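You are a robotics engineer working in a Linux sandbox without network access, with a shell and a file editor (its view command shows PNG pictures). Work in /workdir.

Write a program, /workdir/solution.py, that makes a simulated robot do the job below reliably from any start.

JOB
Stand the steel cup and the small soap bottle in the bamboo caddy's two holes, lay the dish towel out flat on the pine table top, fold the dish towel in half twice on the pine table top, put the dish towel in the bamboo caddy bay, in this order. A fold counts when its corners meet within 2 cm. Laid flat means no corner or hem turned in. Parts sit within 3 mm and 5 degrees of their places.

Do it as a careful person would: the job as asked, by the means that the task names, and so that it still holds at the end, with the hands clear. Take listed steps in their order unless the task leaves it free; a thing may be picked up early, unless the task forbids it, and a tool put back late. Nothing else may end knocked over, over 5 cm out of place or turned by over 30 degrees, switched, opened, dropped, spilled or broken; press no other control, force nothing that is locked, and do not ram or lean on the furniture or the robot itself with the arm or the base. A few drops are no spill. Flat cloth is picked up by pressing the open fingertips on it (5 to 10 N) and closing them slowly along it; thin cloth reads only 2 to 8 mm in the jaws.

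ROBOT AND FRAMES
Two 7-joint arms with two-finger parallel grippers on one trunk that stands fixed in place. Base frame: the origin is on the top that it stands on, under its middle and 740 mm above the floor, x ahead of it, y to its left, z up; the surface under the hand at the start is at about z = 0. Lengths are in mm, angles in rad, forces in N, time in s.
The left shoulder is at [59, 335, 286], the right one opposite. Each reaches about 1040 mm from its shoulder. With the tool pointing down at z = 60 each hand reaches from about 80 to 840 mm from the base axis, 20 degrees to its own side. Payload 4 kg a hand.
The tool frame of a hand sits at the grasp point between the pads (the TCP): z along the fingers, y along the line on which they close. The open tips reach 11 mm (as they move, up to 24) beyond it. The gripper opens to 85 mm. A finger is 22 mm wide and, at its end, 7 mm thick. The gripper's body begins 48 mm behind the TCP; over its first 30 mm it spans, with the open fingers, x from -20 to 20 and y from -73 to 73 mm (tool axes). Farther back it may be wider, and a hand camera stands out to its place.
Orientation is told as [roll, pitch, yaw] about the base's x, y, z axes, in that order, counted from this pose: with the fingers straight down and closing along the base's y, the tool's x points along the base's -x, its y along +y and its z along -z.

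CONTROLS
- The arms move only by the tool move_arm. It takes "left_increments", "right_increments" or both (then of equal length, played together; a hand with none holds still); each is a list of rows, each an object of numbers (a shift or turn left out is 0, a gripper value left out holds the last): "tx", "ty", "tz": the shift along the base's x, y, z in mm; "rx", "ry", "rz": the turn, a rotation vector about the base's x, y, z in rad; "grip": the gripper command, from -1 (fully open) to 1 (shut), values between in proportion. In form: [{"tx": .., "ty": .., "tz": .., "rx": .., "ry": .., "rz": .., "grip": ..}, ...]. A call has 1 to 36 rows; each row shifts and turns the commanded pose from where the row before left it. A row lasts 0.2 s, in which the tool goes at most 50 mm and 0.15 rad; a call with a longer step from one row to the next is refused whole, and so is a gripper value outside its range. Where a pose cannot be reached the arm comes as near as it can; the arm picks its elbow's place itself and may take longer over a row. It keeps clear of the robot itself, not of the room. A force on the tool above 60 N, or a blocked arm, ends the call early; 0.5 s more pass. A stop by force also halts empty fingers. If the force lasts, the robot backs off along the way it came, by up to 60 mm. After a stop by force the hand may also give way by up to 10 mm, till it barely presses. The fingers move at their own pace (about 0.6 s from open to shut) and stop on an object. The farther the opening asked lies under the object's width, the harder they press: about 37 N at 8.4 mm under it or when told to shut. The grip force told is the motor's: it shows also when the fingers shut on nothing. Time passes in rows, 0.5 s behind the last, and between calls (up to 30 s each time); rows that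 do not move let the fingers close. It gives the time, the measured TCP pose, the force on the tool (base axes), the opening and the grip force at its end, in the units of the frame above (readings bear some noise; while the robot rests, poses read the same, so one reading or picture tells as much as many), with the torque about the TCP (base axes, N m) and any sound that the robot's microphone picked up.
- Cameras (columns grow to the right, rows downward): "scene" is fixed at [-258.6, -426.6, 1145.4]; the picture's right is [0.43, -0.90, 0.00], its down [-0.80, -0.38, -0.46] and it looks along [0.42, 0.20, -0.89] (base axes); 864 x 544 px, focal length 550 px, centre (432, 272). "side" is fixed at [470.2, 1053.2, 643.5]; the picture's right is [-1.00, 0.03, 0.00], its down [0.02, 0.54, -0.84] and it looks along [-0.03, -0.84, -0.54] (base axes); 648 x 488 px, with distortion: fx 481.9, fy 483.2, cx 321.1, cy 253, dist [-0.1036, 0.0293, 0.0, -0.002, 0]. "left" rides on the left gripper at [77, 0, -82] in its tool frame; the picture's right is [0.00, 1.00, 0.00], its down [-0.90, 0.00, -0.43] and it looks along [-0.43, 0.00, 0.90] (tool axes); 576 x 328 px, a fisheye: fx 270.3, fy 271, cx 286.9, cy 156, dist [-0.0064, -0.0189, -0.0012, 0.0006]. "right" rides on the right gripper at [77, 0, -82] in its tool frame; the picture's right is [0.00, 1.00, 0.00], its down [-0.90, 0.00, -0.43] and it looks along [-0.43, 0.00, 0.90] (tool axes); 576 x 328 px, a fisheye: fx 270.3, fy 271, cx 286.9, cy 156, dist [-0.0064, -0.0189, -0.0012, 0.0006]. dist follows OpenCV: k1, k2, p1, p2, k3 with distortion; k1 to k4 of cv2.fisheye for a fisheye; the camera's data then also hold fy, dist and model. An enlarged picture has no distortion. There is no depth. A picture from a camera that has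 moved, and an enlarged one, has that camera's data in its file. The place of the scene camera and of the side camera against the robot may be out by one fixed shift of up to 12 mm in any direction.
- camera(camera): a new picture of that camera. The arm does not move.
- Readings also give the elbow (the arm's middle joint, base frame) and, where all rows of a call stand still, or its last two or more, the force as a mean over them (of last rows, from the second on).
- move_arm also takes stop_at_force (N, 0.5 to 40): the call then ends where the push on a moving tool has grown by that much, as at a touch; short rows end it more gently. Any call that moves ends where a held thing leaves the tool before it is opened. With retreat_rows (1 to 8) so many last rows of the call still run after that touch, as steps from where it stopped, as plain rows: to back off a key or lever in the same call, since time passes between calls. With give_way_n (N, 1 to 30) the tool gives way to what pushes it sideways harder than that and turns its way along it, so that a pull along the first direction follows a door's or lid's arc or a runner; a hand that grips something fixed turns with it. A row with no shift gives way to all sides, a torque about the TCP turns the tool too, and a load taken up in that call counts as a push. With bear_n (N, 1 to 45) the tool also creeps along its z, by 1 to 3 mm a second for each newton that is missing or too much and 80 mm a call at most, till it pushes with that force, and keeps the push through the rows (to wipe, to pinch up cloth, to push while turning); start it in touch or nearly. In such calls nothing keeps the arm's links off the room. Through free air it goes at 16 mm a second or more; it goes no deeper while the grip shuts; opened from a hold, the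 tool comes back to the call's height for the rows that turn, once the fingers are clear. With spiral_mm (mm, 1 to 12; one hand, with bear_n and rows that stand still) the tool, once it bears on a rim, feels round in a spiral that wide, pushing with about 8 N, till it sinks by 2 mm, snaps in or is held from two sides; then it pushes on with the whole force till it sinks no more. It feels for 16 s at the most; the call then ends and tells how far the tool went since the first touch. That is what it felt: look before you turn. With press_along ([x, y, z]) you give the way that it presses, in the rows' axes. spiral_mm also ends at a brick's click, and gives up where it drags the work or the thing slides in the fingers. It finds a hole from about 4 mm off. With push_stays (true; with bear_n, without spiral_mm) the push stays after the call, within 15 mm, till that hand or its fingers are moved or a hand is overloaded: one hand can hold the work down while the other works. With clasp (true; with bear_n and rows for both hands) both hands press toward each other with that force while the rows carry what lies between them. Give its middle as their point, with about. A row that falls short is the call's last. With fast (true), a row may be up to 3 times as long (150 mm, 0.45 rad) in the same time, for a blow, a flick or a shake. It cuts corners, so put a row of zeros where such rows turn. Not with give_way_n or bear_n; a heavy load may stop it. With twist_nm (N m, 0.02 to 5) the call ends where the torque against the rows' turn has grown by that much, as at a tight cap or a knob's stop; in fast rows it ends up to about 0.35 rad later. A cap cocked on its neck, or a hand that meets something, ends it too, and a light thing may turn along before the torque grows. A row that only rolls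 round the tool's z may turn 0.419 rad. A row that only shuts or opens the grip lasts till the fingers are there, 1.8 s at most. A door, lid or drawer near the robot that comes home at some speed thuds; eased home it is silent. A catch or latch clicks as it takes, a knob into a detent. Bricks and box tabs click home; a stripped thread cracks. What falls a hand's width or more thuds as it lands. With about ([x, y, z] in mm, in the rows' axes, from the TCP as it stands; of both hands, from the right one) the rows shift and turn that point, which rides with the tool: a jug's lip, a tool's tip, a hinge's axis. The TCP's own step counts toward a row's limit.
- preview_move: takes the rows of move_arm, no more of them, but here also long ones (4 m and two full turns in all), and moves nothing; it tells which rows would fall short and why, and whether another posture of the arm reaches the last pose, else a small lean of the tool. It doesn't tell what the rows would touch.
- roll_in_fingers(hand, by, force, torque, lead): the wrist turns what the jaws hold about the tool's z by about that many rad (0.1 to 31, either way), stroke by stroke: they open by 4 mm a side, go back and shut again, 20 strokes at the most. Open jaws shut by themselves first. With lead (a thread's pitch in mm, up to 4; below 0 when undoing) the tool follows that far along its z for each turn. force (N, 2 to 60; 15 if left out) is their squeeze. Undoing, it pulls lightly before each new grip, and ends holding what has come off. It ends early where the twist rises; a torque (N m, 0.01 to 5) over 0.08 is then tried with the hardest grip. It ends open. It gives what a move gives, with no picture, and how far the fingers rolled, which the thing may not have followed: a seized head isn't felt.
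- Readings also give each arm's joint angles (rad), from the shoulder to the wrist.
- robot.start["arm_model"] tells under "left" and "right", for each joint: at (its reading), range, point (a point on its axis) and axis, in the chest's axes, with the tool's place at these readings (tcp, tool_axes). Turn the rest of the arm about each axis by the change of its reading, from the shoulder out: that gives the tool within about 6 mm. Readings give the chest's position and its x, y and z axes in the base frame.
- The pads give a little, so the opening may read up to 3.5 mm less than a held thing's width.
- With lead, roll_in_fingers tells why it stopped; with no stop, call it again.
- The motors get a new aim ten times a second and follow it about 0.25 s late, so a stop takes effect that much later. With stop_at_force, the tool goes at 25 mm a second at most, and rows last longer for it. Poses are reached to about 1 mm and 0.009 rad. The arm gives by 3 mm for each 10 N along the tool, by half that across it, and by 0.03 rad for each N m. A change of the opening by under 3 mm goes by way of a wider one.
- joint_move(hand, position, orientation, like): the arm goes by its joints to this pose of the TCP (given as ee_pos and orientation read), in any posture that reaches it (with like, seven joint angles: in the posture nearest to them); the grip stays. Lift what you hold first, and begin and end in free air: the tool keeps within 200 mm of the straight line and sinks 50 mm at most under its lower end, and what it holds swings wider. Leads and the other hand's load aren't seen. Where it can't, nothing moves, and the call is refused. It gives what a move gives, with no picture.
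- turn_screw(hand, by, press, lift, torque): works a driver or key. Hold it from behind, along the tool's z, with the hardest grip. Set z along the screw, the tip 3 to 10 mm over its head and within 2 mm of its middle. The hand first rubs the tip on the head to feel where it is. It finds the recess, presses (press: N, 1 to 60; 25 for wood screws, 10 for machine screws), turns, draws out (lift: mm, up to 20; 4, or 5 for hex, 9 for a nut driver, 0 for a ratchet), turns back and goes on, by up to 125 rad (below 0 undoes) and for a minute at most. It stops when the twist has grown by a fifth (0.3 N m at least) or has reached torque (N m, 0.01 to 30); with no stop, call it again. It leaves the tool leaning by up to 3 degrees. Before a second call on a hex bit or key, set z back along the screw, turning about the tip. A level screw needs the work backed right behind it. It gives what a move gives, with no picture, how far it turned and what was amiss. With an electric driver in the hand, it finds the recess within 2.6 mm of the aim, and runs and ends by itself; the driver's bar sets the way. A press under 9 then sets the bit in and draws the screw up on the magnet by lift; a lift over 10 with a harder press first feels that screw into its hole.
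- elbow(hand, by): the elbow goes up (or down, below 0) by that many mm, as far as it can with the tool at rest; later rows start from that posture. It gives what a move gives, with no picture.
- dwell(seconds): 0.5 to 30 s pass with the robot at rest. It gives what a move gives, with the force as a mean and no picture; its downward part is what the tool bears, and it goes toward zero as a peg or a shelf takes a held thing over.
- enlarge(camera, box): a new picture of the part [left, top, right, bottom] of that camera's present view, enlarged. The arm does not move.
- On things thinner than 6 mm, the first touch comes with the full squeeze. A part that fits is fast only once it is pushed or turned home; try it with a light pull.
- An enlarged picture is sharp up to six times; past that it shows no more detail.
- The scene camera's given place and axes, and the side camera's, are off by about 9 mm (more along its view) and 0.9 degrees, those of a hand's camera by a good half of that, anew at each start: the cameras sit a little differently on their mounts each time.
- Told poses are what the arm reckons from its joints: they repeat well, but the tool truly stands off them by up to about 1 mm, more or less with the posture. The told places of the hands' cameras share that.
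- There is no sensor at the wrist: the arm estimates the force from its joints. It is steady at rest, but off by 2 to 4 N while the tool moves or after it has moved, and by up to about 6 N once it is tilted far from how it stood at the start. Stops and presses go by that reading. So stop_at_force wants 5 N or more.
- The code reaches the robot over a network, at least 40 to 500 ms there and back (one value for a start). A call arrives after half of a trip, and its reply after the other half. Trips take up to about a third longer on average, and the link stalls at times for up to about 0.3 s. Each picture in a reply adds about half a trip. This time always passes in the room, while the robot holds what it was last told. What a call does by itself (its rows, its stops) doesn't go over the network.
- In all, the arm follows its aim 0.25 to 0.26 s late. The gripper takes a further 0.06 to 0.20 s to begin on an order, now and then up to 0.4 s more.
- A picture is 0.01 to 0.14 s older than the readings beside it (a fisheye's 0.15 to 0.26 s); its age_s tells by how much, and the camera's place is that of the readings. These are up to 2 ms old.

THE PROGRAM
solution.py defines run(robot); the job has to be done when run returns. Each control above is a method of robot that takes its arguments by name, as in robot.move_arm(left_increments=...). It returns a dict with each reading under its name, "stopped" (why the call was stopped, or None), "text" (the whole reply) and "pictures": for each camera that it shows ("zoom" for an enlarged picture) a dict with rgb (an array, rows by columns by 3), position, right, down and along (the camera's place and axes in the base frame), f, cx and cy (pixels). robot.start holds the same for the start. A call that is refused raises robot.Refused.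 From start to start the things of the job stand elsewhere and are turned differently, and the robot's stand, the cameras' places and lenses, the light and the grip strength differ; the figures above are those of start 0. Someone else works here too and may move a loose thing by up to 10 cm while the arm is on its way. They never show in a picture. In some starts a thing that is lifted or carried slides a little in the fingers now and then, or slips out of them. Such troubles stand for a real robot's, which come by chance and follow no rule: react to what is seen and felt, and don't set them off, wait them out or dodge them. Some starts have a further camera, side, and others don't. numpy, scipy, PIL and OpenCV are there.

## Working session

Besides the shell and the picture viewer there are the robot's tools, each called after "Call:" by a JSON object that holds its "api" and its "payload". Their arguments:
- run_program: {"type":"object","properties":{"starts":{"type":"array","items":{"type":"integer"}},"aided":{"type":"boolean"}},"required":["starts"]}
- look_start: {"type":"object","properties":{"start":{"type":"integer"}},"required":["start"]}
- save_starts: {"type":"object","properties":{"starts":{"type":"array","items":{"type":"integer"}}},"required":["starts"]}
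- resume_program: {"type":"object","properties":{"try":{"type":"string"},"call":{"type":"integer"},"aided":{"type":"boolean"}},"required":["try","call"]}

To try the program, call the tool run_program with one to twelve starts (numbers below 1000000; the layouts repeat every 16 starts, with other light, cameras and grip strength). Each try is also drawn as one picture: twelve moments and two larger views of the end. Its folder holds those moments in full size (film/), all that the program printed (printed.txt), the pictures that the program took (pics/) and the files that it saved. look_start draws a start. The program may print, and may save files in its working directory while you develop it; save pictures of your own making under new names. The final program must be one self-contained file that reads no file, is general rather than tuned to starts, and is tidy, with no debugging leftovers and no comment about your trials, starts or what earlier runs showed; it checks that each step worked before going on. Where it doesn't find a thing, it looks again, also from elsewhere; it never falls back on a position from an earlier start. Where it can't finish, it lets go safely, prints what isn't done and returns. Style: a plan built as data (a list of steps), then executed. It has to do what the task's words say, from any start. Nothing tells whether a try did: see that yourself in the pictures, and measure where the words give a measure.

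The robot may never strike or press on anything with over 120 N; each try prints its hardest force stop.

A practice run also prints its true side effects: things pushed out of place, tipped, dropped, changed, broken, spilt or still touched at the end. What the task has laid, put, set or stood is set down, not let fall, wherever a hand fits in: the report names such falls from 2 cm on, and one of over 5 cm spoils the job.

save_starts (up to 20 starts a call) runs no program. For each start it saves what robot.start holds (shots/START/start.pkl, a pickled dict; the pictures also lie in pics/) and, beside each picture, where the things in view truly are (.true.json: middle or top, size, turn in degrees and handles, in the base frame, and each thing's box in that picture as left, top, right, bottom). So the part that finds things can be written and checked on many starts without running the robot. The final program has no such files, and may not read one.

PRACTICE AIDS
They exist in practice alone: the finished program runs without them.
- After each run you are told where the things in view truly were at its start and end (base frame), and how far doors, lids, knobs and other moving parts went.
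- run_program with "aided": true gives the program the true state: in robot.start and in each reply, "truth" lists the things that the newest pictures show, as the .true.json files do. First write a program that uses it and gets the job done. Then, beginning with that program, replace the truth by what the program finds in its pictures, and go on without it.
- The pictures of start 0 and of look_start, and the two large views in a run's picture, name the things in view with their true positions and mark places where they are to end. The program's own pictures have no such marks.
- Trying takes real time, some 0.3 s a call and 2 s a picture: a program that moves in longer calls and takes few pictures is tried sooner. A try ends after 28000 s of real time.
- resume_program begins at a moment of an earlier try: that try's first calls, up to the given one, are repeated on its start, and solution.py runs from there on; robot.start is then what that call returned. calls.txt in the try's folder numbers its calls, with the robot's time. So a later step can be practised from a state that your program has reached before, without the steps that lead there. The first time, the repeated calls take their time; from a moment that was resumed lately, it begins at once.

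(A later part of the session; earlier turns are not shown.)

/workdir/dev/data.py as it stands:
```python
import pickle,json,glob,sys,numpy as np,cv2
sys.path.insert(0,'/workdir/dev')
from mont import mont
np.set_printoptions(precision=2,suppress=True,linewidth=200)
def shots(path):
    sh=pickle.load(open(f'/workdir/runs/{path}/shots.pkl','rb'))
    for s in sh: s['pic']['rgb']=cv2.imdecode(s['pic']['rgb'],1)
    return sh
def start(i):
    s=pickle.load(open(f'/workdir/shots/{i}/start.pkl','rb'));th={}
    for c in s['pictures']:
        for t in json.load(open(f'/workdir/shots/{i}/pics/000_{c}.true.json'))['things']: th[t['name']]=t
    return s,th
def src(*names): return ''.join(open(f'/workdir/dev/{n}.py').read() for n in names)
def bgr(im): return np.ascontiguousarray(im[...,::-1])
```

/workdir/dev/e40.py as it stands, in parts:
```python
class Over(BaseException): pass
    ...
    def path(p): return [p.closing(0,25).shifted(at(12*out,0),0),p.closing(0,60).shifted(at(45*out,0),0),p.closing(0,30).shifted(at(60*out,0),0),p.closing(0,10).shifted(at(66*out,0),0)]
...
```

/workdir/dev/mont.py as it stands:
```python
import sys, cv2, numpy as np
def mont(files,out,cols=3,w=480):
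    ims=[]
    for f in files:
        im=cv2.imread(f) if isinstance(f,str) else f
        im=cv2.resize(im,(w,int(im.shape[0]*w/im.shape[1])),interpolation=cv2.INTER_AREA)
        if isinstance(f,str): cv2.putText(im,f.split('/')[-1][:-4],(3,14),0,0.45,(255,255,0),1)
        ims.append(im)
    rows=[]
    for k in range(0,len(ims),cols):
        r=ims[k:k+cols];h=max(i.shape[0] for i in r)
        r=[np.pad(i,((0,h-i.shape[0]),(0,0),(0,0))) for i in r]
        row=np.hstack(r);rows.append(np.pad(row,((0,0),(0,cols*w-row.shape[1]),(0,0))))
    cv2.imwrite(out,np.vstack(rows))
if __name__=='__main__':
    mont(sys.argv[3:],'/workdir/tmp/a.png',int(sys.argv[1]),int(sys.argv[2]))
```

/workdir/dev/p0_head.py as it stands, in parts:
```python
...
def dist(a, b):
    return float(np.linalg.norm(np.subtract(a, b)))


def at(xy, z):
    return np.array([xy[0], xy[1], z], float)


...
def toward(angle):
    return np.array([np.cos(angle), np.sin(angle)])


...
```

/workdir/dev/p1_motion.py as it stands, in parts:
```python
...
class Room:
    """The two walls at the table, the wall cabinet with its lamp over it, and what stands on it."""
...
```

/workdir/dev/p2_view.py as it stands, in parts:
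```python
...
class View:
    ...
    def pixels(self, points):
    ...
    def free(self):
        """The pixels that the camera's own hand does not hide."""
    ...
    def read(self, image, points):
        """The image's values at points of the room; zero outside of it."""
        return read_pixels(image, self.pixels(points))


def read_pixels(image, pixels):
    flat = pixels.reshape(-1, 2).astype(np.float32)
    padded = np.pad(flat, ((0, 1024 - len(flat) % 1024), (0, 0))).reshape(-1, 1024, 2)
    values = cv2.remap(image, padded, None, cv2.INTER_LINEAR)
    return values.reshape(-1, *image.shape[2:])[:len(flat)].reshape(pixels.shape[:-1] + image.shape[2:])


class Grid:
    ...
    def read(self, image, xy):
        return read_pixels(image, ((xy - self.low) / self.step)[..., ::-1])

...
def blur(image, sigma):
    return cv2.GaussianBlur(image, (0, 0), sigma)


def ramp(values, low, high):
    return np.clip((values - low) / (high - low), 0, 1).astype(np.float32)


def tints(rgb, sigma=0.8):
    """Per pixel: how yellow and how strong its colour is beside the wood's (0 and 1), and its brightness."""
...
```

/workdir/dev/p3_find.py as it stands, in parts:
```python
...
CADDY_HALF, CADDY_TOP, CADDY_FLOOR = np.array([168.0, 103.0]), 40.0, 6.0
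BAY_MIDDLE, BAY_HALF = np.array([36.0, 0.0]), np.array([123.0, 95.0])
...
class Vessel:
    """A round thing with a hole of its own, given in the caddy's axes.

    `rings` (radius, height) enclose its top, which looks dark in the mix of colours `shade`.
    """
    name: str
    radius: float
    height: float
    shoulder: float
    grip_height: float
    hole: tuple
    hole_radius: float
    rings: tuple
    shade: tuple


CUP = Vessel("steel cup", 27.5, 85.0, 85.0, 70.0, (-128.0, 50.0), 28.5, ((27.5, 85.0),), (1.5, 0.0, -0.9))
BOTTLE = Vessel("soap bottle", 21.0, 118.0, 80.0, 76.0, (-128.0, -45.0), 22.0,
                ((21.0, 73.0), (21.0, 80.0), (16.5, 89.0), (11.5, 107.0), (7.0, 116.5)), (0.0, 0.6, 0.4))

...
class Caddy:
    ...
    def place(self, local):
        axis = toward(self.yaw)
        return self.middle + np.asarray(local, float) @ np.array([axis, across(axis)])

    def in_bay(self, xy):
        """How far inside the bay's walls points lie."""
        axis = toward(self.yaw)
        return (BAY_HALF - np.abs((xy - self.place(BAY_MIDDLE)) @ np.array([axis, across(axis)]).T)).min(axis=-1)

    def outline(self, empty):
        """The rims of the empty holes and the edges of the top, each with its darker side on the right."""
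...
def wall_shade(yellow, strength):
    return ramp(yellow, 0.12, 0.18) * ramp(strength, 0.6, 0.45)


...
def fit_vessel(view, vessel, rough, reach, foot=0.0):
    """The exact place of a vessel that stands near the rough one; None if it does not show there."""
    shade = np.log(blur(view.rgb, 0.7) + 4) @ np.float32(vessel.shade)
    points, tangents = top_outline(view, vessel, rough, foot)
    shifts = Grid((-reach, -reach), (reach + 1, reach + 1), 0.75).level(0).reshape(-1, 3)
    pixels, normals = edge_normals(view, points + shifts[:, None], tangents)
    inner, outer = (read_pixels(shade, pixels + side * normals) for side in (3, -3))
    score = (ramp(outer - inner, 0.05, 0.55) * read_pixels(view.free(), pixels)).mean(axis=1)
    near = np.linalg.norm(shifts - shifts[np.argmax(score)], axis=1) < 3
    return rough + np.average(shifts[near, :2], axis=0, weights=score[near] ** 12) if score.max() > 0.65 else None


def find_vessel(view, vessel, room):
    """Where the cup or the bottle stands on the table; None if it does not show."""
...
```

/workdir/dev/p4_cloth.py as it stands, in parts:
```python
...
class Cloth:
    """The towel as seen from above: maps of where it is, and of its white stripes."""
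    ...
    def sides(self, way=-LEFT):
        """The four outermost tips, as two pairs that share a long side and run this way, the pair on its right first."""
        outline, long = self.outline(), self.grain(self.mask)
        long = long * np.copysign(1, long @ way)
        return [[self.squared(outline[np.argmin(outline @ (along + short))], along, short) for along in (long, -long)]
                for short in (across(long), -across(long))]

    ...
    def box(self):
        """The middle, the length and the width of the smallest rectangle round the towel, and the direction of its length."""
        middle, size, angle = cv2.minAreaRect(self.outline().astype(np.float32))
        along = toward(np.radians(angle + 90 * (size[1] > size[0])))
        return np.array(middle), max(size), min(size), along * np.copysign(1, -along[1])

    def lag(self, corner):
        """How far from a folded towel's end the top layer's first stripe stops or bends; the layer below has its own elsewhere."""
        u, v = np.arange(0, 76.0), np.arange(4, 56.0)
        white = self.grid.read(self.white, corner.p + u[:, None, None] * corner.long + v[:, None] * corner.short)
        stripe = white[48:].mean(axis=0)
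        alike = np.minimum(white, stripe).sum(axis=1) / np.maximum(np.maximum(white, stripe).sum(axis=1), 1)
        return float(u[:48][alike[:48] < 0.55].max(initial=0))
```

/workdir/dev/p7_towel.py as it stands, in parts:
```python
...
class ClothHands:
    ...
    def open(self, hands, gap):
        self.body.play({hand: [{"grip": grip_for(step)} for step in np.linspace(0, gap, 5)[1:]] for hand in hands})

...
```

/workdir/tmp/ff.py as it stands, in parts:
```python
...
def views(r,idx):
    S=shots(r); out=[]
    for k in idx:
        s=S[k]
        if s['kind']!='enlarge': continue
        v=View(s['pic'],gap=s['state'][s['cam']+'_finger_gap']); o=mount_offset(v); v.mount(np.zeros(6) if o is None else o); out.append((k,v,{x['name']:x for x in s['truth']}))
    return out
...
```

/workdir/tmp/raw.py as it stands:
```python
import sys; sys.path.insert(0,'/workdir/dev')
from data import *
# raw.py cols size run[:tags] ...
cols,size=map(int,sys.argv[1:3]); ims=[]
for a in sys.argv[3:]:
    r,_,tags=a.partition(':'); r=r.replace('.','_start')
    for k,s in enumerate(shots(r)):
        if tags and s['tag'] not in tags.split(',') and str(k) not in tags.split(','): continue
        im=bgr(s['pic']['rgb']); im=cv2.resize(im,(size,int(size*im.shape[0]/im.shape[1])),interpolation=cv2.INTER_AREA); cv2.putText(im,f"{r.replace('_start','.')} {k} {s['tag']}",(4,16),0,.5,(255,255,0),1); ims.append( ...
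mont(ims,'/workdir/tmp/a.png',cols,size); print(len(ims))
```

Call:
{"api": "resume_program", "payload": {"try": "049_start310", "call": 135, "aided": true}}

```text
start 310: the program ran to its end; ended at 330 s after 29 calls; force stops 0; side effects: none; picture: runs/054_start310/film.png
truly, at the start (base frame, mm): steel brush cup middle [312.0, -553.0, 43.0], turned 96.0 degrees; small soap bottle middle [421.0, -520.0, 59.0], turned 16.0 degrees; dish towel middle [428.0, 367.0, 25.0], its own corners [[299.0, 347.0, 6.0], [418.0, 357.0, 1.0], [559.0, 350.0, 2.0], [409.0, 278.0, 1.0]], 23% lying open; pine table top top [348.0, -25.0, 0.0], turned -90.0 degrees; bamboo caddy bay top [444.0, -345.0, 6.0], turned -90.0 degrees; bamboo caddy middle [408.0, -345.0, 20.0], turned -90.0 degrees
truly, at the end (base frame, mm): steel brush cup middle [312.0, -553.0, 43.0], turned 96.0 degrees; small soap bottle middle [421.0, -520.0, 59.0], turned 16.0 degrees; dish towel middle [434.0, -321.0, 15.0], its own corners [[383.0, -250.0, 24.0], [380.0, -251.0, 24.0], [379.0, -254.0, 29.0], [391.0, -217.0, 35.0]], 24% lying open; pine table top top [348.0, -25.0, 0.0], turned -90.0 degrees; bamboo caddy bay top [445.0, -345.0, 6.0], turned -90.0 degrees; bamboo caddy middle [408.0, -345.0, 20.0], turned -90.0 degrees
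rim gap 2.0 [384. -81.   1.] [[-6, -5, 1], [-5, 1, 2], [-13, -28, 8]] ALL 32
top gap 2.0 [ 381. -250.   21.] [[-3, -1, 1], [-4, 0, 6], [-15, -24, -6]] ALL 29
in gap 26.5 [ 381. -250.   20.] [[-3, -1, 1], [-5, 0, 6], [-15, -23, -5]] ALL 28
over gap 0.0 [ 381. -250.   20.] [[-3, -1, 1], [-5, 0, 6], [-15, -23, -5]] ALL 28
[ 404. -325.    9.]
stroke gap 0.0 [ 383. -250.   24.] [[-3, -1, 1], [-4, -3, 6], [-14, -13, -9]] ALL 21
stroke gap 0.0 [ 383. -250.   24.] [[-3, -1, 0], [-4, -3, 5], [-10, -6, 6]] ALL 13
stroke gap 0.0 [ 383. -250.   23.] [[-3, -1, 1], [-4, -3, 6], [-7, -2, 17]] ALL 18
end gap 85.0 [ 383. -250.   24.] [[-3, -1, 0], [-4, -4, 5], [8, 33, 11]] ALL 39
```

```bash
cd /workdir; python3 tmp/raw.py 4 380 054.310
```

```text
8
```

View /workdir/tmp/a.png

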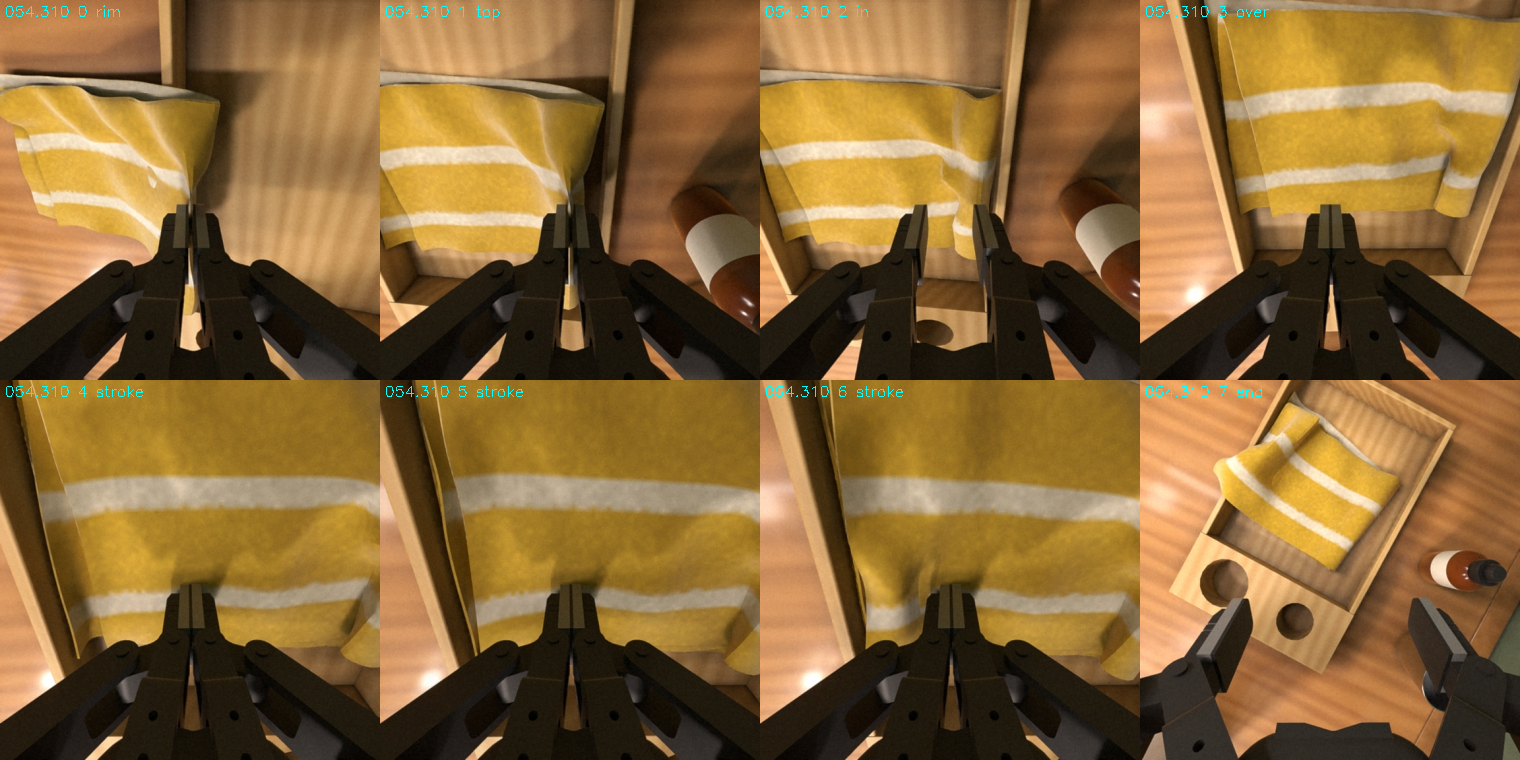

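```bash
cd /workdir; cat dev/data.py | head -40; cat tmp/ff.py | head -30; cat tmp/m13.py; grep -n "" runs/049_start314/notes.txt | cut -c1-160 | head -40
```

```text
import pickle,json,glob,sys,numpy as np,cv2
sys.path.insert(0,'/workdir/dev')
from mont import mont
np.set_printoptions(precision=2,suppress=True,linewidth=200)
def shots(path):
    sh=pickle.load(open(f'/workdir/runs/{path}/shots.pkl','rb'))
    for s in sh: s['pic']['rgb']=cv2.imdecode(s['pic']['rgb'],1)
    return sh
def start(i):
    s=pickle.load(open(f'/workdir/shots/{i}/start.pkl','rb'));th={}
    for c in s['pictures']:
        for t in json.load(open(f'/workdir/shots/{i}/pics/000_{c}.true.json'))['things']: th[t['name']]=t
    return s,th
def src(*names): return ''.join(open(f'/workdir/dev/{n}.py').read() for n in names)
def bgr(im): return np.ascontiguousarray(im[...,::-1])
import sys; sys.path.insert(0,'/workdir/dev')
from data import *
exec(open('/workdir/solution.py').read())
import time
def note(*a): print('    ',*a)
def views(r,idx):
    S=shots(r); out=[]
    for k in idx:
        s=S[k]
        if s['kind']!='enlarge': continue
        v=View(s['pic'],gap=s['state'][s['cam']+'_finger_gap']); o=mount_offset(v); v.mount(np.zeros(6) if o is None else o); out.append((k,v,{x['name']:x for x in s['truth']}))
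    return out
for r,T,ves,idx in (('047_start293',(348,-125),CUP,range(11,20)),('047_start302',(348,25),CUP,range(6,15)),('013_start26',(348,-25),BOTTLE,range(11,18)),('047_start293',(348,-125),CUP,range(3,5)),('047_start293',(348,-125),BOTTLE,range(11,20)),('013_start26',(348,-25),CUP,range(11,18))):
    room=Room(T[0]+390,T[1]-613); room.put('p',(59,-335),340,rounding=50); room.put('c',(T[0]+60,T[1]-320),40,CADDY_HALF); grid=Grid((40,room.right),(room.back,room.right+800),3.); W=views(r,idx); print(r,ves.name,[t[n] for _,_,t in W for n in t if n[:7]==('steel b' if ves is CUP else 'small s')][0])
    t=time.time(); find_fallen([v for _,v,_ in W],ves,room,grid); print(round(time.time()-t,1))
    for k,v,_ in W[:3]: print(k,end=''); find_fallen([v],ves,room,grid)
exec(open('/workdir/tmp/m9.py').read().split('for i,sg in')[0])
for i in map(int,sys.argv[1:]):
  for key in 'A':
    m=Mock(i); d,b,site=begin(m); fake(site); t=ClothHands(site); H=t.home; Cloth=lambda *a:None; site.inspect_caddy=lambda:site.eyes.look_round('right',site.caddy.place((-110,0)),280); Eyes.picture=lambda s,h:None
    site.empty=[]; site.note_caddy(site.caddy); P=site.caddy.place(BAY_MIDDLE); V['into']=INTO[key]
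    def at_(lo,hi,ax):
        def sv():
            t.cloth=Rect(b.room,lo,hi,ax); sp=t.cloth.middle(); h="left" if sp[1]>H[1]-170 else 'right'; t.park(other_hand(h)); t.eyes.look(h,sp,410); return t.cloth
        t.survey=sv
    W=Stower(t); S=Spreader(t); print('layout',i,key,H,end=' ')
    for name,f,lo,hi,ax in (('stow',W.stow,H+[125,0],H+[275,210],0),('peel',lambda:S.pull(t.survey(),True),H+[125,0],H+[275,210],0)):
        at_(lo,hi,ax); t0=m.t; s0=m.swings; c0=time.time()
        try: r=f(); print(name,round(m.t-t0),m.swings-s0,f'cpu{time.time()-c0:.0f}',end=' | ',flush=True)
        except Trouble as e: print(name,"TROUBLE",e); break
    print()

    for pos,ax in ((site.caddy.middle+[-30,-170],toward(.6)),(site.caddy.middle+[-250,20],toward(1.5)),(site.caddy.middle+[100,180],toward(3))):
        site.homes[CUP]=site.caddy.middle+[50,-190]; site.empty=[CUP,BOTTLE]; b.room.things.pop(CUP.name,0); b.room.things.pop(BOTTLE.name,0); po=Porter(site); po.check_grip=lambda v:None; t0=m.t; c0=time.time(); po.set_down=lambda v:None
        try: po.stand_up(CUP,pos,ax); print('   up',round(m.t-t0),f'cpu{time.time()-c0:.0f}',end='')
        except Trouble as e: print('   up',e,end='')
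    print()
1:VESSELS
2:TROUBLE the steel cup has moved
3:TOPPLED steel cup 22 [([483.0, -605.0, 43.0], 0, 179.0), ([249.0, -564.0, 59.0], 0, -72.0)]
4:fallen steel cup 0.38 [  46.   -264.     -0.5     0.87]
5:TROUBLE the steel cup is not in sight
6:UP 60 [([483.0, -605.0, 43.0], 0, 179.0), ([249.0, -564.0, 59.0], 0, -72.0)]
7:fallen steel cup 0.39 [  52. -126.    1.    0.]
8:TROUBLE the steel cup is not in sight
9:UP 91 [([483.0, -605.0, 43.0], 0, 179.0), ([249.0, -564.0, 59.0], 0, -72.0)]
10:fallen steel cup 0.38 [  55. -126.    1.    0.]
11:TROUBLE the steel cup is not in sight
12:UP 121 [([483.0, -605.0, 43.0], 0, 179.0), ([249.0, -564.0, 59.0], 0, -72.0)]
```

```bash
cd /workdir; cat dev/p6_vessel.py; cat dev/b.sh dev/mk.sh
```

```text
# ---------------------------------------------------------------- standing the cup and the bottle in the caddy

LOW_CARRY, SWUNG_CARRY, HIGH_CARRY, HOVER = 58.0, 74.0, 140.0, 38.0
LEANS = (0.0, 0.3, -0.3, 0.6, 0.9, -0.6)


@dataclass
class Hold:
    """How the hand stands to an upright vessel."""
    vessel: Vessel
    heading: float
    lean: float

    def pose(self, xy, foot, gap=None):
        return Pose(at(xy, foot + self.vessel.grip_height), grip_frame(self.heading, self.lean), gap)

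    def over(self, xy, foot=0.0, gap=None):
        return self.pose(xy, foot + self.vessel.height - self.vessel.grip_height + HOVER, gap)

    def taking(self, xy, height=SWUNG_CARRY):
        return [self.over(xy, 0, FULL_GAP), self.pose(xy, 0), self.pose(xy, height, 0)]

    def placing(self, xy, height=SWUNG_CARRY):
        return [self.pose(xy, height, 0), self.pose(xy, CADDY_FLOOR),
                self.pose(xy, CADDY_FLOOR, 2 * self.vessel.radius + 16), self.over(xy, CADDY_FLOOR)]

    def load(self):
        """A ball round the vessel's lower part, in the tool's frame."""
        return np.r_[-(self.vessel.grip_height - 20) * grip_frame(0, self.lean)[2], self.vessel.radius + 7]


class Porter:
    """Stands the vessels in their holes."""

    def __init__(self, site):
        self.site, self.body, self.eyes, self.hand = site, site.body, site.eyes, "right"

    def merit(self, path):
        return self.body.best_posture(self.hand, path[:1], path[1:])[0]

    def holds(self, vessel, lean, path):
        """The few holds with which the arm has most room for a path, each with its merit."""
        holds = [Hold(vessel, heading, lean) for heading in np.arange(-np.pi, np.pi, np.pi / 12)]
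        rated = [(self.merit(path(hold)), hold) for hold in holds]
        rated.sort(key=lambda entry: abs(entry[1].heading + 0.4) - min(entry[0], 18))
        return [entry for entry in rated[:6] if entry[0] > 2]

    def arc(self, start, end, vessel):
        """A pose between two others, on an arc round the shoulder; None if the vessel would not pass there."""
        shoulder, between = self.body.chains[self.hand].points[1, :2], blend(start, end, 2)[0]
        radius = (dist(start.p[:2], shoulder) + dist(end.p[:2], shoulder)) / 2
        between.p[:2] = shoulder + radius * unit(between.p[:2] - shoulder)
        feet = np.array([[pose.p] for pose in densify([start, between, end], 15)])
        feet[..., 2] += vessel.radius - vessel.grip_height
        return between if self.body.room.clearance(feet, np.array([vessel.radius]), vessel.name).min() > 10 else None

    def plan(self, vessel, place, hole):
        """The holds at both ends and the level way between them; no way where the arm has to change its posture."""
        best = (0, None)
        for lean in LEANS:
            pairs = list(product(self.holds(vessel, lean, lambda hold: hold.taking(place)),
                                 self.holds(vessel, lean, lambda hold: hold.placing(hole))))
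            pairs.sort(key=lambda pair: abs(pair[0][1].heading - pair[1][1].heading))
            for (first_merit, first), (last_merit, last) in pairs[:8]:
                options = [(min(first_merit, last_merit, 18) / 2, (first, [], last))]
                for height in (LOW_CARRY, HIGH_CARRY):
                    taking, placing = first.taking(place, height), last.placing(hole, height)
                    between = self.arc(taking[-1], placing[0], vessel)
                    if between:
                        merit = self.merit([*taking, between, *placing])
                        options.append((merit, (first, [taking[-1], between, placing[0]], last)))
                        break
                best = max(best, *options, key=lambda option: option[0])
                if best[0] >= 12:
                    return best[1]
        if best[1] is None:
            raise Trouble(f"the {vessel.name} is out of reach")
        return best[1]

    def stand(self, vessel):
        """Takes a vessel to its hole."""
        site = self.site
        fallen = vessel not in site.places and site.locate(vessel)
        if fallen:
            self.stand_up(vessel, *fallen)
        place, hole = site.places[vessel], site.caddy.place(vessel.hole)
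        self.body.target = vessel.name
        first, way, last = self.plan(vessel, place, hole)
        with self.handling(first, place):
            self.grasp(first, place, [*way, *last.placing(hole)] if way else first.taking(place)[2:])
            self.lift(way[0].p[2] if way else vessel.grip_height + SWUNG_CARRY)
            self.check_grip(vessel)
            self.carry(way, last, hole)
            self.check_grip(vessel)
            self.insert(last, hole)

    def stand_up(self, vessel, middle, axis):
        """Picks a fallen vessel up by its upper end and stands it where it stood at first."""
        body, hand, home = self.body, self.hand, self.site.homes[vessel]
        grip = at(middle + (vessel.grip_height - 8 - vessel.height / 2) * axis, CUP.radius)

        def plans():
            for tilt, side, room in product((0.7, 0.45, 0.95, 0.2), (-1, 1), (30, 18)):
                down = Pose(grip, grip_frame(bearing(side * axis), -side * tilt), 2 * vessel.radius + room)
                holds = self.holds(vessel, side * (np.pi / 2 - tilt), lambda hold: hold.taking(home))
                if holds:
                    yield [down.shifted(110 * UP, down.gap), down], (), holds[0][1]

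        plan = body.choose(hand, plans(), 8)
        if not plan:
            raise Trouble(f"the fallen {vessel.name} is out of reach")
        (over, down), _, hold = plan
        note("stand_up", grip.round(), down.R[:, 2].round(2), down.gap, hold.lean)  # dev
        with self.handling(hold, home):
            body.reach(hand, [over, down])
            body.move({hand: [down.shifted(45 * UP)]}, stride=25)
            self.seize(vessel, down)
            self.lift(over.p[2])
            self.check_grip(vessel)
            self.carry([], hold, home)
            self.set_down(vessel)
        self.site.note_vessel(vessel, home)

    @contextmanager
    def handling(self, hold, place):
        """Ends with the fingers open and clear; after a trouble, what is still in them is first stood at the place."""
        body, hand, vessel = self.body, self.hand, hold.vessel
        try:
            yield
        except Trouble:
            if 6 < body.gap(hand) < 2 * vessel.radius + 4:
                if dist(body.pose(hand).p[:2], place) > 30:
                    self.lift(vessel.grip_height + SWUNG_CARRY + 20)
                    self.carry([], hold, place)
                self.set_down(vessel)
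            raise
        finally:
            self.let_go(hold)

    def check_grip(self, vessel):
        if abs(self.body.gap(self.hand) - 2 * vessel.radius + 1) > 4:
            raise Trouble(f"the {vessel.name} is not firmly in the fingers")

    def grasp(self, hold, place, later):
        """Grips the vessel after a close look at it."""
        body, hand, vessel = self.body, self.hand, hold.vessel
        body.reach(hand, [hold.over(place, 0, FULL_GAP)], [hold.pose(place, 0), *later])
        seen = fit_vessel(self.eyes.picture(hand), vessel, place, 24)
        self.site.note_vessel(vessel, seen)
        if seen is None or dist(seen, place) > 9:
            raise Trouble(f"the {vessel.name} has moved")
        body.move({hand: [hold.over(seen)]})
        try:
            self.seize(vessel, hold.pose(seen, 0))
        finally:
            self.site.note_vessel(vessel, None)

    def seize(self, vessel, pose):
        if self.body.move({self.hand: [pose]}, stride=10, stop_at_force=8):
            raise Trouble(f"the hand met something on its way down to the {vessel.name}")
        self.body.set_gap([self.hand], 0)
        self.check_grip(vessel)

    def lift(self, z):
        self.body.move({self.hand: [self.body.pose(self.hand).at_height(z)]}, stride=20, rest=1)

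    def carry(self, way, hold, goal):
        """Brings the lifted vessel over the goal, along the level way if there is one."""
        body, hand = self.body, self.hand
        if way:
            body.move({hand: way[1:]}, stride=30)
        else:
            body.chains[hand].load = hold.load()
            body.reach(hand, [hold.pose(goal, SWUNG_CARRY)], [hold.pose(goal, LOW_CARRY)])
            body.chains[hand].load = NO_LOAD
        body.move({hand: [hold.pose(goal, LOW_CARRY)]}, stride=25, rest=1)

    def set_down(self, vessel):
        lowest = self.body.pose(self.hand).at_height(vessel.grip_height - 25)
        self.body.move({self.hand: [lowest]}, stride=5, stop_at_force=6)

    def insert(self, hold, hole):
        """Lowers the vessel till it touches, and feels for the hole if it stands on the rim."""
        body, hand = self.body, self.hand

        def on_rim():
            return body.pose(hand).p[2] - hold.vessel.grip_height > CADDY_TOP - 12

        body.move({hand: [hold.pose(hole, -4)]}, stride=5, stop_at_force=6)
        if on_rim():
            body.play({hand: [STILL] * 3}, bear_n=8, spiral_mm=7, press_along=[0, 0, -1])
            body.move({hand: [body.pose(hand).at_height(hold.vessel.grip_height - 4)]}, stride=5, stop_at_force=6)
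        if on_rim():
            raise Trouble(f"the {hold.vessel.name} does not go into its hole")

    def let_go(self, hold):
        """Opens the fingers and lifts them clear of the vessel."""
        body, hand = self.body, self.hand
        body.chains[hand].load = NO_LOAD
        if body.gap(hand) < 2 * hold.vessel.radius + 10:
            body.set_gap([hand], 2 * hold.vessel.radius + 16)
        here = body.pose(hand)
        body.move({hand: [here.at_height(max(here.p[2], hold.over(here.p, CADDY_FLOOR).p[2]))]}, stride=20)
        body.set_gap([hand], FULL_GAP)
        body.target = None
#!/bin/bash
cd /workdir; dev/mk.sh p0_head p1_motion p2_view p3_find p4_cloth p5_eyes p6_vessel p7_towel p8_fold p9_job devlib dv "$@"
#!/bin/bash
cd /workdir; for n in "$@"; do cat dev/$n.py; echo; done > solution.py; python3 -c "import solution" && echo built; rm -rf __pycache__
```

```bash
cd /workdir; python3 tmp/raw.py 5 300 049.314:$(seq -s, 2 16)
```

```text
15
```

View /workdir/tmp/a.png

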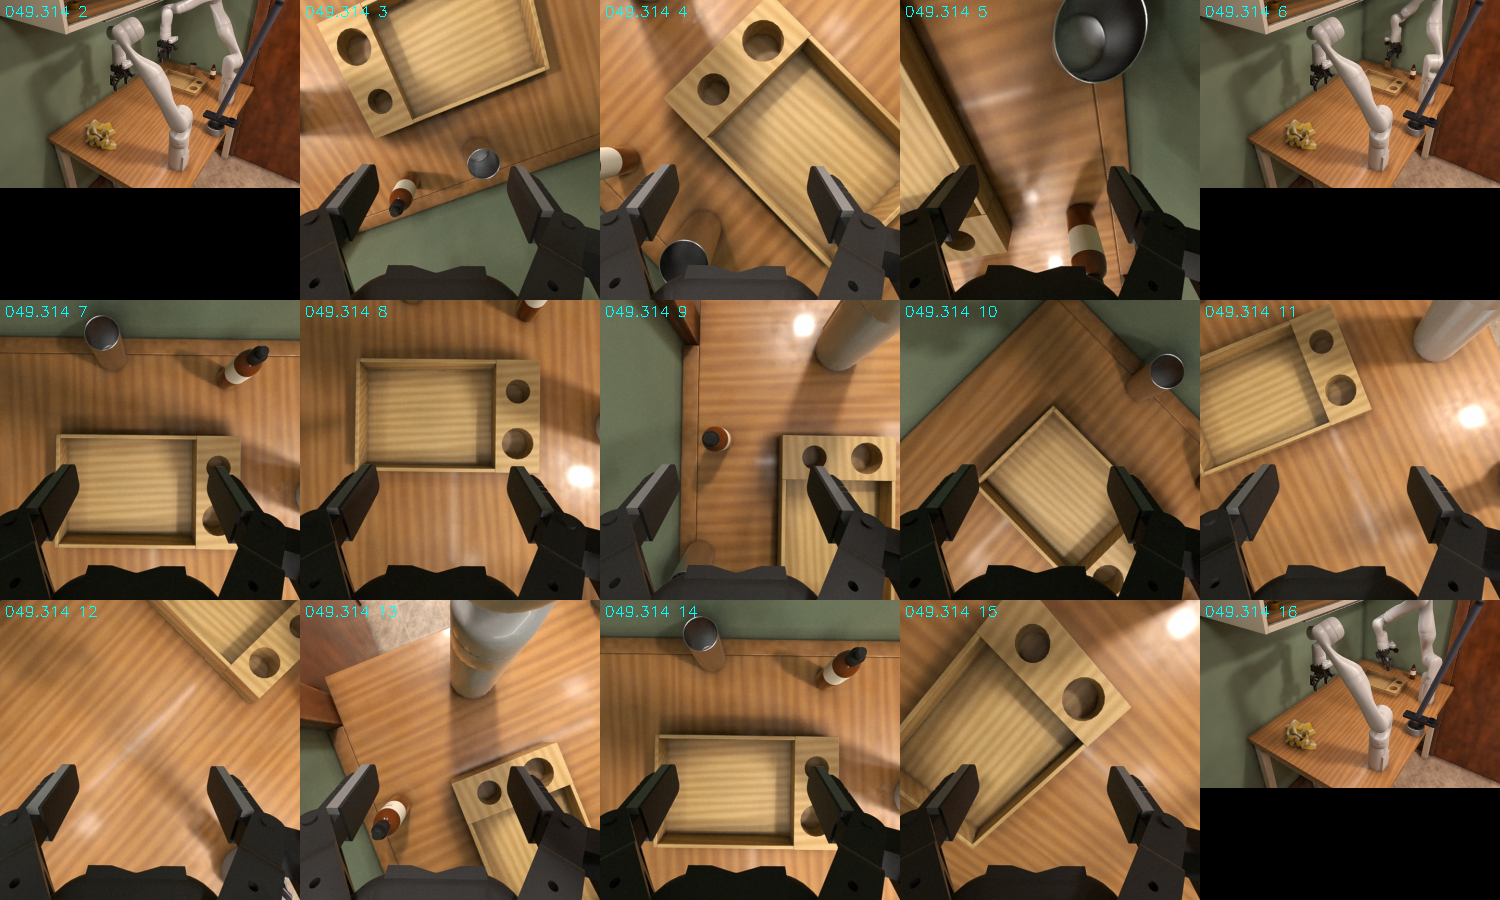

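```bash
cd /workdir; sed -n 1,60p dev/p2_view.py | grep -n -A14 "def tints"; grep -n -A14 "def tints" dev/p2_view.py; cat > tmp/fv.py <<'EOF'
exec(open('/workdir/tmp/ff.py').read().split('for r,T,ves')[0])
room=Room(348+390,-25-613)
for k,v,t in views('049_start314',(3,7,10,14)):
    yellow,strength,bright=tints(v.rgb); P=np.array([483,-605.]) if k>3 else np.array(t['steel brush cup']['middle'][:2])
    def ring(r0,r1): return np.array([at(P+r*toward(a),85) for r in np.linspace(r0,r1,5) for a in np.arange(0,6.28,.1)])
    steel=ramp(strength,.55,.35)*(1-wall_shade(yellow,strength))
    f=lambda im,a,b:v.read(im,ring(a,b)).mean().round(2)
    print(k,'steel',f(steel,5,24),'dark',f(ramp(bright,.9,.65),5,24),'around',f(1-steel,32,42),'fit',fit_vessel(v,CUP,P,14),'find',find_vessel(v,CUP,room))
    shade=np.log(blur(v.rgb,.7)+4)@np.float32(CUP.shade); print('  shade in',f(shade,20,24),'out',np.percentile(v.read(shade,ring(31,34)),[10,50,90]).round(2),'rgb in',[f(v.rgb[...,c].astype(np.float32),20,24) for c in range(3)],'wall',v.rgb[5,5])
EOF
python3 tmp/fv.py; ls tmp/*.py | tr '\n' ' '; grep -l find_vessel tmp/*.py dev/*.py
```

```text
119:def tints(rgb, sigma=0.8):
120-    """Per pixel: how yellow and how strong its colour is beside the wood's (0 and 1), and its brightness."""
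121-    logs = np.log(blur(rgb, sigma) + 5)
122-    green_red, green_blue = logs[..., 1] - logs[..., 0], logs[..., 1] - logs[..., 2]
123-    wood = (green_red < -0.25) & (green_blue > 0.3) & (green_blue < 0.9) & (logs[..., 0] > 4.3)
124-    if wood.mean() < 0.02:
125-        usual = -0.38, 0.55, 4.7
126-    else:
127-        usual = np.median(green_red[wood]), np.median(green_blue[wood]), np.median(logs[..., 1][wood])
128-    return (green_red - usual[0] + 0.62 * (green_blue - usual[1]),
129-            (green_blue - green_red) / (usual[1] - usual[0]), np.exp(logs[..., 1] - usual[2]))
130-
131-
132-def line_points(a, b, count):
133-    """Points of an edge, and its direction at each."""
tmp/an11.py tmp/b1.py tmp/b2.py tmp/b3.py tmp/b4.py tmp/c1.py tmp/c2.py tmp/cz.py tmp/dl.py tmp/ds.py tmp/ear.py tmp/ears.py tmp/f1.py tmp/f2.py tmp/ff.py tmp/ff2.py tmp/fl.py tmp/fs.py tmp/fv.py tmp/fv2.py tmp/gs.py tmp/gs2.py tmp/ik.py tmp/k1.py tmp/kin.py tmp/lamp.py tmp/lamp2.py tmp/lamp3.py tmp/lay.py tmp/lg.py tmp/m1.py tmp/m10.py tmp/m11.py tmp/m12.py tmp/m13.py tmp/m14.py tmp/m15.py tmp/m2.py tmp/m3.py tmp/m4.py tmp/m5.py tmp/m6.py tmp/m7.py tmp/m8.py tmp/m9.py tmp/mv.py tmp/ov.py tmp/pf.py tmp/pk.py tmp/ps.py tmp/ps2.py tmp/ps3.py tmp/ps4.py tmp/ps5.py tmp/pv.py tmp/raw.py tmp/rect.py tmp/rl.py tmp/sb.py tmp/sf.py tmp/sg.py tmp/sh.py tmp/show.py tmp/sp.py tmp/sv.py tmp/t1.py tmp/t10.py tmp/t11.py tmp/t12.py tmp/t13.py tmp/t14.py tmp/t15.py tmp/t16.py tmp/t17.py tmp/t18.py tmp/t2.py tmp/t3.py tmp/t4.py tmp/t5.py tmp/t6.py tmp/t7.py tmp/t8.py tmp/t9.py tmp/tm.py tmp/tri.py tmp/tv.py tmp/tv2.py tmp/tz.py tmp/v.py tmp/views.py tmp/b2.py
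tmp/f1.py
tmp/fv.py
tmp/t6.py
dev/p3_find.py
dev/p3_v1.py
dev/p5_eyes.py
dev/p5_v1.py
dev/p5_v2.pyTraceback (most recent call last):
  File "/workdir/tmp/fv.py", line 4, in <module>
    yellow,strength,bright=tints(v.rgb); P=np.array([483,-605.]) if k>3 else np.array(t['steel brush cup']['middle'][:2])
                                                                                      ~~~~~~~~~~~~~~~~~~~~^^^^^^^^^^
KeyError: 'middle'
```

```bash
cd /workdir; sed -i "s/\['middle'\]/['centre']/" tmp/fv.py; python3 tmp/fv.py; cat tmp/f1.py | head -30
```

```text
3 steel 1.0 dark 0.52 around 1.0 fit [ 411.37 -551.32] find [ 411.24 -551.32]
  shade in 2.59 out [3.53 3.68 3.84] rgb in [np.float32(66.99), np.float32(65.41), np.float32(63.62)] wall [225. 165. 104.]
7 steel 0.82 dark 0.91 around 1.0 fit None find None
  shade in 2.6 out [2.61 2.68 3.57] rgb in [np.float32(50.56), np.float32(45.39), np.float32(40.87)] wall [83. 91. 67.]
10 steel 0.66 dark 0.96 around 1.0 fit None find None
  shade in 2.54 out [2.51 2.77 3.58] rgb in [np.float32(41.54), np.float32(36.35), np.float32(32.09)] wall [75. 78. 57.]
14 steel 0.8 dark 0.91 around 1.0 fit None find None
  shade in 2.65 out [2.66 2.74 3.65] rgb in [np.float32(55.07), np.float32(49.36), np.float32(44.56)] wall [ 94. 102.  75.]
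import sys,time; sys.path.insert(0,'/workdir/dev')
from data import *
exec(src('p0_head','p1_motion','p2_view','p3_find'))
for i in range(20):
    s,th=start(i); T=np.array(th['pine table top']['top'])[:2]; t0=time.time()
    V={c:View(p,gap=85 if c in HANDS else None) for c,p in s['pictures'].items() if c!='side'}
    w=find_walls([(v,1) for v in V.values()]); ws=find_walls([(V['scene'],1)])
    c=find_caddy(list(V.values()))
    f=lambda w:[None if a is None else round(a-b) for a,b in zip(w,T+[398,-621])]
    e=[]
    for ve,n in ((CUP,'steel brush cup'),(BOTTLE,'small soap bottle')):
        p=find_vessel(list(V.values()),ve); e.append(None if p is None else np.round(p-th[n]['centre'][:2]))
    print(i,f(w),f(ws),None if c is None else (np.round(c.middle-T-[60,-320]),round(c.yaw,2)),e,round(time.time()-t0,1),s['left_ee_pos'],s['right_ee_pos'])
print(s['arm_model']['right'])
```

```bash
cd /workdir; python3 - <<'EOF'
import re
p='dev/p3_find.py'; s=open(p).read()
s=s.replace("which looks dark in the mix of colours `shade`.","which looks dark in one of the mixes of colours `shades`.")
s=s.replace("    shade: tuple\n","    shades: tuple\n")
s=s.replace("((27.5, 85.0),), (1.5, 0.0, -0.9))","((27.5, 85.0),), ((1.5, 0.0, -0.9), (-0.3, 2.0, -1.3)))")
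s=s.replace("(7.0, 116.5)), (0.0, 0.6, 0.4))","(7.0, 116.5)), ((0.0, 0.6, 0.4),))")
s=s.replace("    shade = np.log(blur(view.rgb, 0.7) + 4) @ np.float32(vessel.shade)\n","    shades = [np.log(blur(view.rgb, 0.7) + 4) @ np.float32(mix) for mix in vessel.shades]\n")
s=s.replace("""    inner, outer = (read_pixels(shade, pixels + side * normals) for side in (3, -3))
    score = (ramp(outer - inner, 0.05, 0.55) *""","""    steps = [read_pixels(shade, pixels - 3 * normals) - read_pixels(shade, pixels + 3 * normals) for shade in shades]
    score = (ramp(np.max(steps, axis=0), 0.05, 0.55) *""")
open(p,'w').write(s)
EOF
dev/b.sh; cat > tmp/fv3.py <<'EOF'
exec(open('/workdir/tmp/ff.py').read().split('for r,T,ves')[0])
import os
E=[];bad=0;n=0
for r in sorted(glob.glob('/workdir/runs/04[79]_start*')):
    r=os.path.basename(r); S=shots(r); T=next((t['top'] for s in S for t in s['truth'] or [] if t['name']=='pine table top'),None)
    if T is None: continue
    room=Room(T[0]+390,T[1]-613)
    for k,v,t in views(r,range(2,min(len(S),16 if '314' in r else 7))):
        if v.position[2]<250: continue
        p=find_vessel(v,CUP,room); c=t.get('steel brush cup'); n+=1
        if p is not None:
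            e=dist(p,c['centre'][:2]) if c else 999
            if e>6: print(r,k,p.round(),c and c['centre'])
            else: E.append(e)
        elif c and c['centre'][2]<46:
            px=v.pixels(np.array([at(c['centre'],85)])); 
            if read_pixels(v.free(),px)[0]>.9 and (px>40).all() and (px<v.rgb.shape[0]-40).all(): print('miss',r,k)
print(n,len(E),np.percentile(E,[50,90,100]))
EOF
time python3 tmp/fv3.py
```

```text
built
miss 047_start291 4
miss 047_start302 6
73 16 [2.06 3.14 4.33]
real	1m13.519s
user	1m11.825s
sys	0m3.402s
```

```bash
cd /workdir; cat > tmp/ib.py <<'EOF'
exec(open('/workdir/tmp/ff.py').read().split('for r,T,ves')[0])
import os
for r in sorted(glob.glob('/workdir/runs/04[679]_start*')):
    r=os.path.basename(r); S=shots(r); T=next((t['top'] for s in S for t in s['truth'] or [] if t['name']=='pine table top'),None)
    if T is None: continue
    room=Room(T[0]+390,T[1]-613); cad=Caddy(np.array(T[:2])+[60,-320],0.)
    for k,v,t in views(r,[k for k,s in enumerate(S) if s['tag']=='stow']):
        c=Cloth([v],room,14); o=np.array(t['dish towel']['own_corners']); A=max(dist(a,b) for a,b in combinations(o,2))
        if c.area<3000: print(r,k,'none'); continue
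        co=c.sides()[0][0]; print(r[:3],r[-3:],k,'ALL',round(A),'share %.2f'%c.share,'box',np.round(c.box()[1:3]),'fill %.2f'%(c.area/c.box()[1]/c.box()[2]),'inbay',cad.in_bay(c.outline()).min().round(),'lag',c.lag(co),'corner',(co.p-cad.place(BAY_MIDDLE)).round(),(o[np.argsort(-o[:,1])]-at(cad.place(BAY_MIDDLE),0)).round().astype(int).tolist())
    if r[:3]=='049':
        for k,v,t in views(r,range(2,6)):
            f=fit_vessel(v,CUP,cad.place(CUP.hole),9,CADDY_FLOOR); c=t.get('steel brush cup')
            if f is not None and not(c and dist(c['centre'][:2],f)<8): print('false hole',r,k)
EOF
time python3 tmp/ib.py
```

```text
046 273 31 ALL 203 share 0.33 box [256. 224.] fill 0.69 inbay -89.0 lag 47.0 corner [ 51. 139.] [[-51, 194, 1], [-57, 188, 3], [100, 59, 7], [91, 53, 14]]
046 274 32 ALL 209 share 0.34 box [238. 236.] fill 0.72 inbay -95.0 lag 47.0 corner [-32. 190.] [[-34, 202, 1], [-38, 196, 9], [110, 51, 7], [95, 51, 13]]
046 277 31 ALL 22 share 0.25 box [214. 150.] fill 0.92 inbay 10.0 lag 2.0 corner [99. 67.] [[85, 67, 7], [93, 59, 14], [103, 57, 15], [93, 56, 16]]
046 278 31 ALL 31 share 0.28 box [215. 164.] fill 0.94 inbay 0.0 lag 0.0 corner [-104.  -71.] [[97, 64, 7], [96, 58, 16], [100, 49, 14], [117, 40, 7]]
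046 281 32 ALL 202 share 0.35 box [280. 221.] fill 0.69 inbay -122.0 lag 1.0 corner [-49. 218.] [[-47, 227, 1], [-50, 224, 7], [93, 87, 12], [73, 65, 12]]
046 284 33 ALL 49 share 0.26 box [228. 158.] fill 0.86 inbay -3.0 lag 42.0 corner [113.  58.] [[85, 62, 7], [68, 55, 19], [115, 44, 9], [81, 42, 14]]
046 286 32 ALL 221 share 0.34 box [265. 233.] fill 0.67 inbay -90.0 lag 47.0 corner [ 50. 142.] [[-49, 195, 1], [-51, 186, 16], [102, 44, 11], [112, 43, 7]]
046 288 32 ALL 26 share 0.27 box [227. 163.] fill 0.88 inbay -5.0 lag 0.0 corner [-110.  -55.] [[122, 55, 19], [124, 55, 18], [101, 51, 9], [101, 51, 7]]
real	0m55.500s
user	0m52.368s
sys	0m2.223s
```

```bash
cd /workdir; grep -H "== stow" runs/04[79]_start*/notes.txt | cut -c6-190; sed -i "s/04\[679\]/04[79]/; s/\[k for k,s in enumerate(S) if s\['tag'\]=='stow'\]/[int(l.split()[2][1:]) for l in open('\/workdir\/runs\/'+r+'\/notes.txt') if l.startswith('== stow')]/; s/if r\[:3\]=='049'/if 0/" tmp/ib.py; python3 tmp/ib.py
```

```text
047_start290/notes.txt:== stow #38 @196 444 368 -350 10|369 -357 24|362 -381 10|364 -385 17 o 0.25 top 45 P 16 8 ALL 36 A0.27 box[217. 168.]
047_start291/notes.txt:== stow #40 @212 448 353 -275 7|351 -275 9|358 -269 10|360 -285 15 o 0.23 top 54 P 3 17 ALL 17 A0.25 box[201. 166.]
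047_start292/notes.txt:== stow #40 @228 551 308 -190 7|304 -187 10|316 -150 13|322 -153 17 o 0.24 top 53 P 6 8 ALL 41 A0.26 box[216. 164.]
047_start294/notes.txt:== stow #40 @207 487 348 -274 7|350 -274 12|362 -250 11|363 -283 15 o 0.23 top 51 P 5 33 ALL 33 A0.26 box[215. 165.]
047_start298/notes.txt:== stow #38 @191 446 386 -275 7|378 -292 9|369 -285 10|367 -296 14 o 0.2 top 60 P 19 12 ALL 29 A0.22 box[180. 171.]
047_start300/notes.txt:== stow #51 @249 525 366 -162 7|367 -164 15|369 -151 22|366 -184 14 o 0.23 top 40 P 8 34 ALL 34 A0.26 box[213. 168.]
049_start307/notes.txt:== stow #41 @219 502 374 -256 39|379 -255 40|381 -283 13|392 -258 17 o 0.24 top 45 P 5 28 ALL 39 A0.25 box[205. 163.]
049_start310/notes.txt:== stow #42 @216 439 386 -250 22|383 -251 23|390 -250 30|378 -274 17 o 0.24 top 46 P 3 30 ALL 30 A0.25 box[206. 157.]
049_start313/notes.txt:== stow #43 @219 456 337 -400 32|337 -402 35|352 -403 41|338 -416 18 o 0.24 top 41 P 4 30 ALL 30 A0.27 box[213. 163.]
047 290 38 ALL 36 share 0.26 box [211. 162.] fill 0.89 inbay -9.0 lag 40.0 corner [-81. 100.] [[-76, 95, 10], [-75, 88, 24], [-82, 64, 10], [-80, 60, 17]]
047 291 40 ALL 17 share 0.23 box [196. 160.] fill 0.89 inbay -12.0 lag 16.0 corner [-91.  75.] [[-86, 76, 10], [-91, 70, 7], [-93, 70, 9], [-84, 60, 15]]
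047 292 40 ALL 41 share 0.25 box [210. 159.] fill 0.89 inbay -9.0 lag 32.0 corner [-82.  98.] [[-78, 95, 13], [-72, 92, 17], [-90, 58, 10], [-86, 55, 7]]
047 294 40 ALL 33 share 0.24 box [208. 160.] fill 0.88 inbay -8.0 lag 38.0 corner [-99. 107.] [[-82, 95, 11], [-96, 71, 7], [-94, 71, 12], [-81, 62, 15]]
047 298 38 ALL 29 share 0.21 box [174. 166.] fill 0.86 inbay -9.0 lag 17.0 corner [-77.  74.] [[-58, 70, 7], [-75, 60, 10], [-66, 53, 9], [-77, 49, 14]]
047 300 51 ALL 34 share 0.24 box [207. 164.] fill 0.86 inbay -17.0 lag 44.0 corner [-75. 110.] [[-75, 94, 22], [-78, 83, 7], [-77, 81, 15], [-78, 61, 14]]
049 307 41 ALL 39 share 0.23 box [199. 158.] fill 0.88 inbay -8.0 lag 37.0 corner [-74. 100.] [[-65, 90, 40], [-70, 89, 39], [-52, 87, 17], [-63, 62, 13]]
049 310 42 ALL 30 share 0.23 box [199. 153.] fill 0.91 inbay -8.0 lag 26.0 corner [-65.  95.] [[-58, 95, 22], [-54, 95, 30], [-61, 94, 23], [-66, 71, 17]]
049 313 43 ALL 30 share 0.25 box [206. 159.] fill 0.91 inbay -11.0 lag 19.0 corner [-55. 106.] [[-57, 95, 32], [-57, 93, 35], [-42, 92, 41], [-56, 79, 18]]
```

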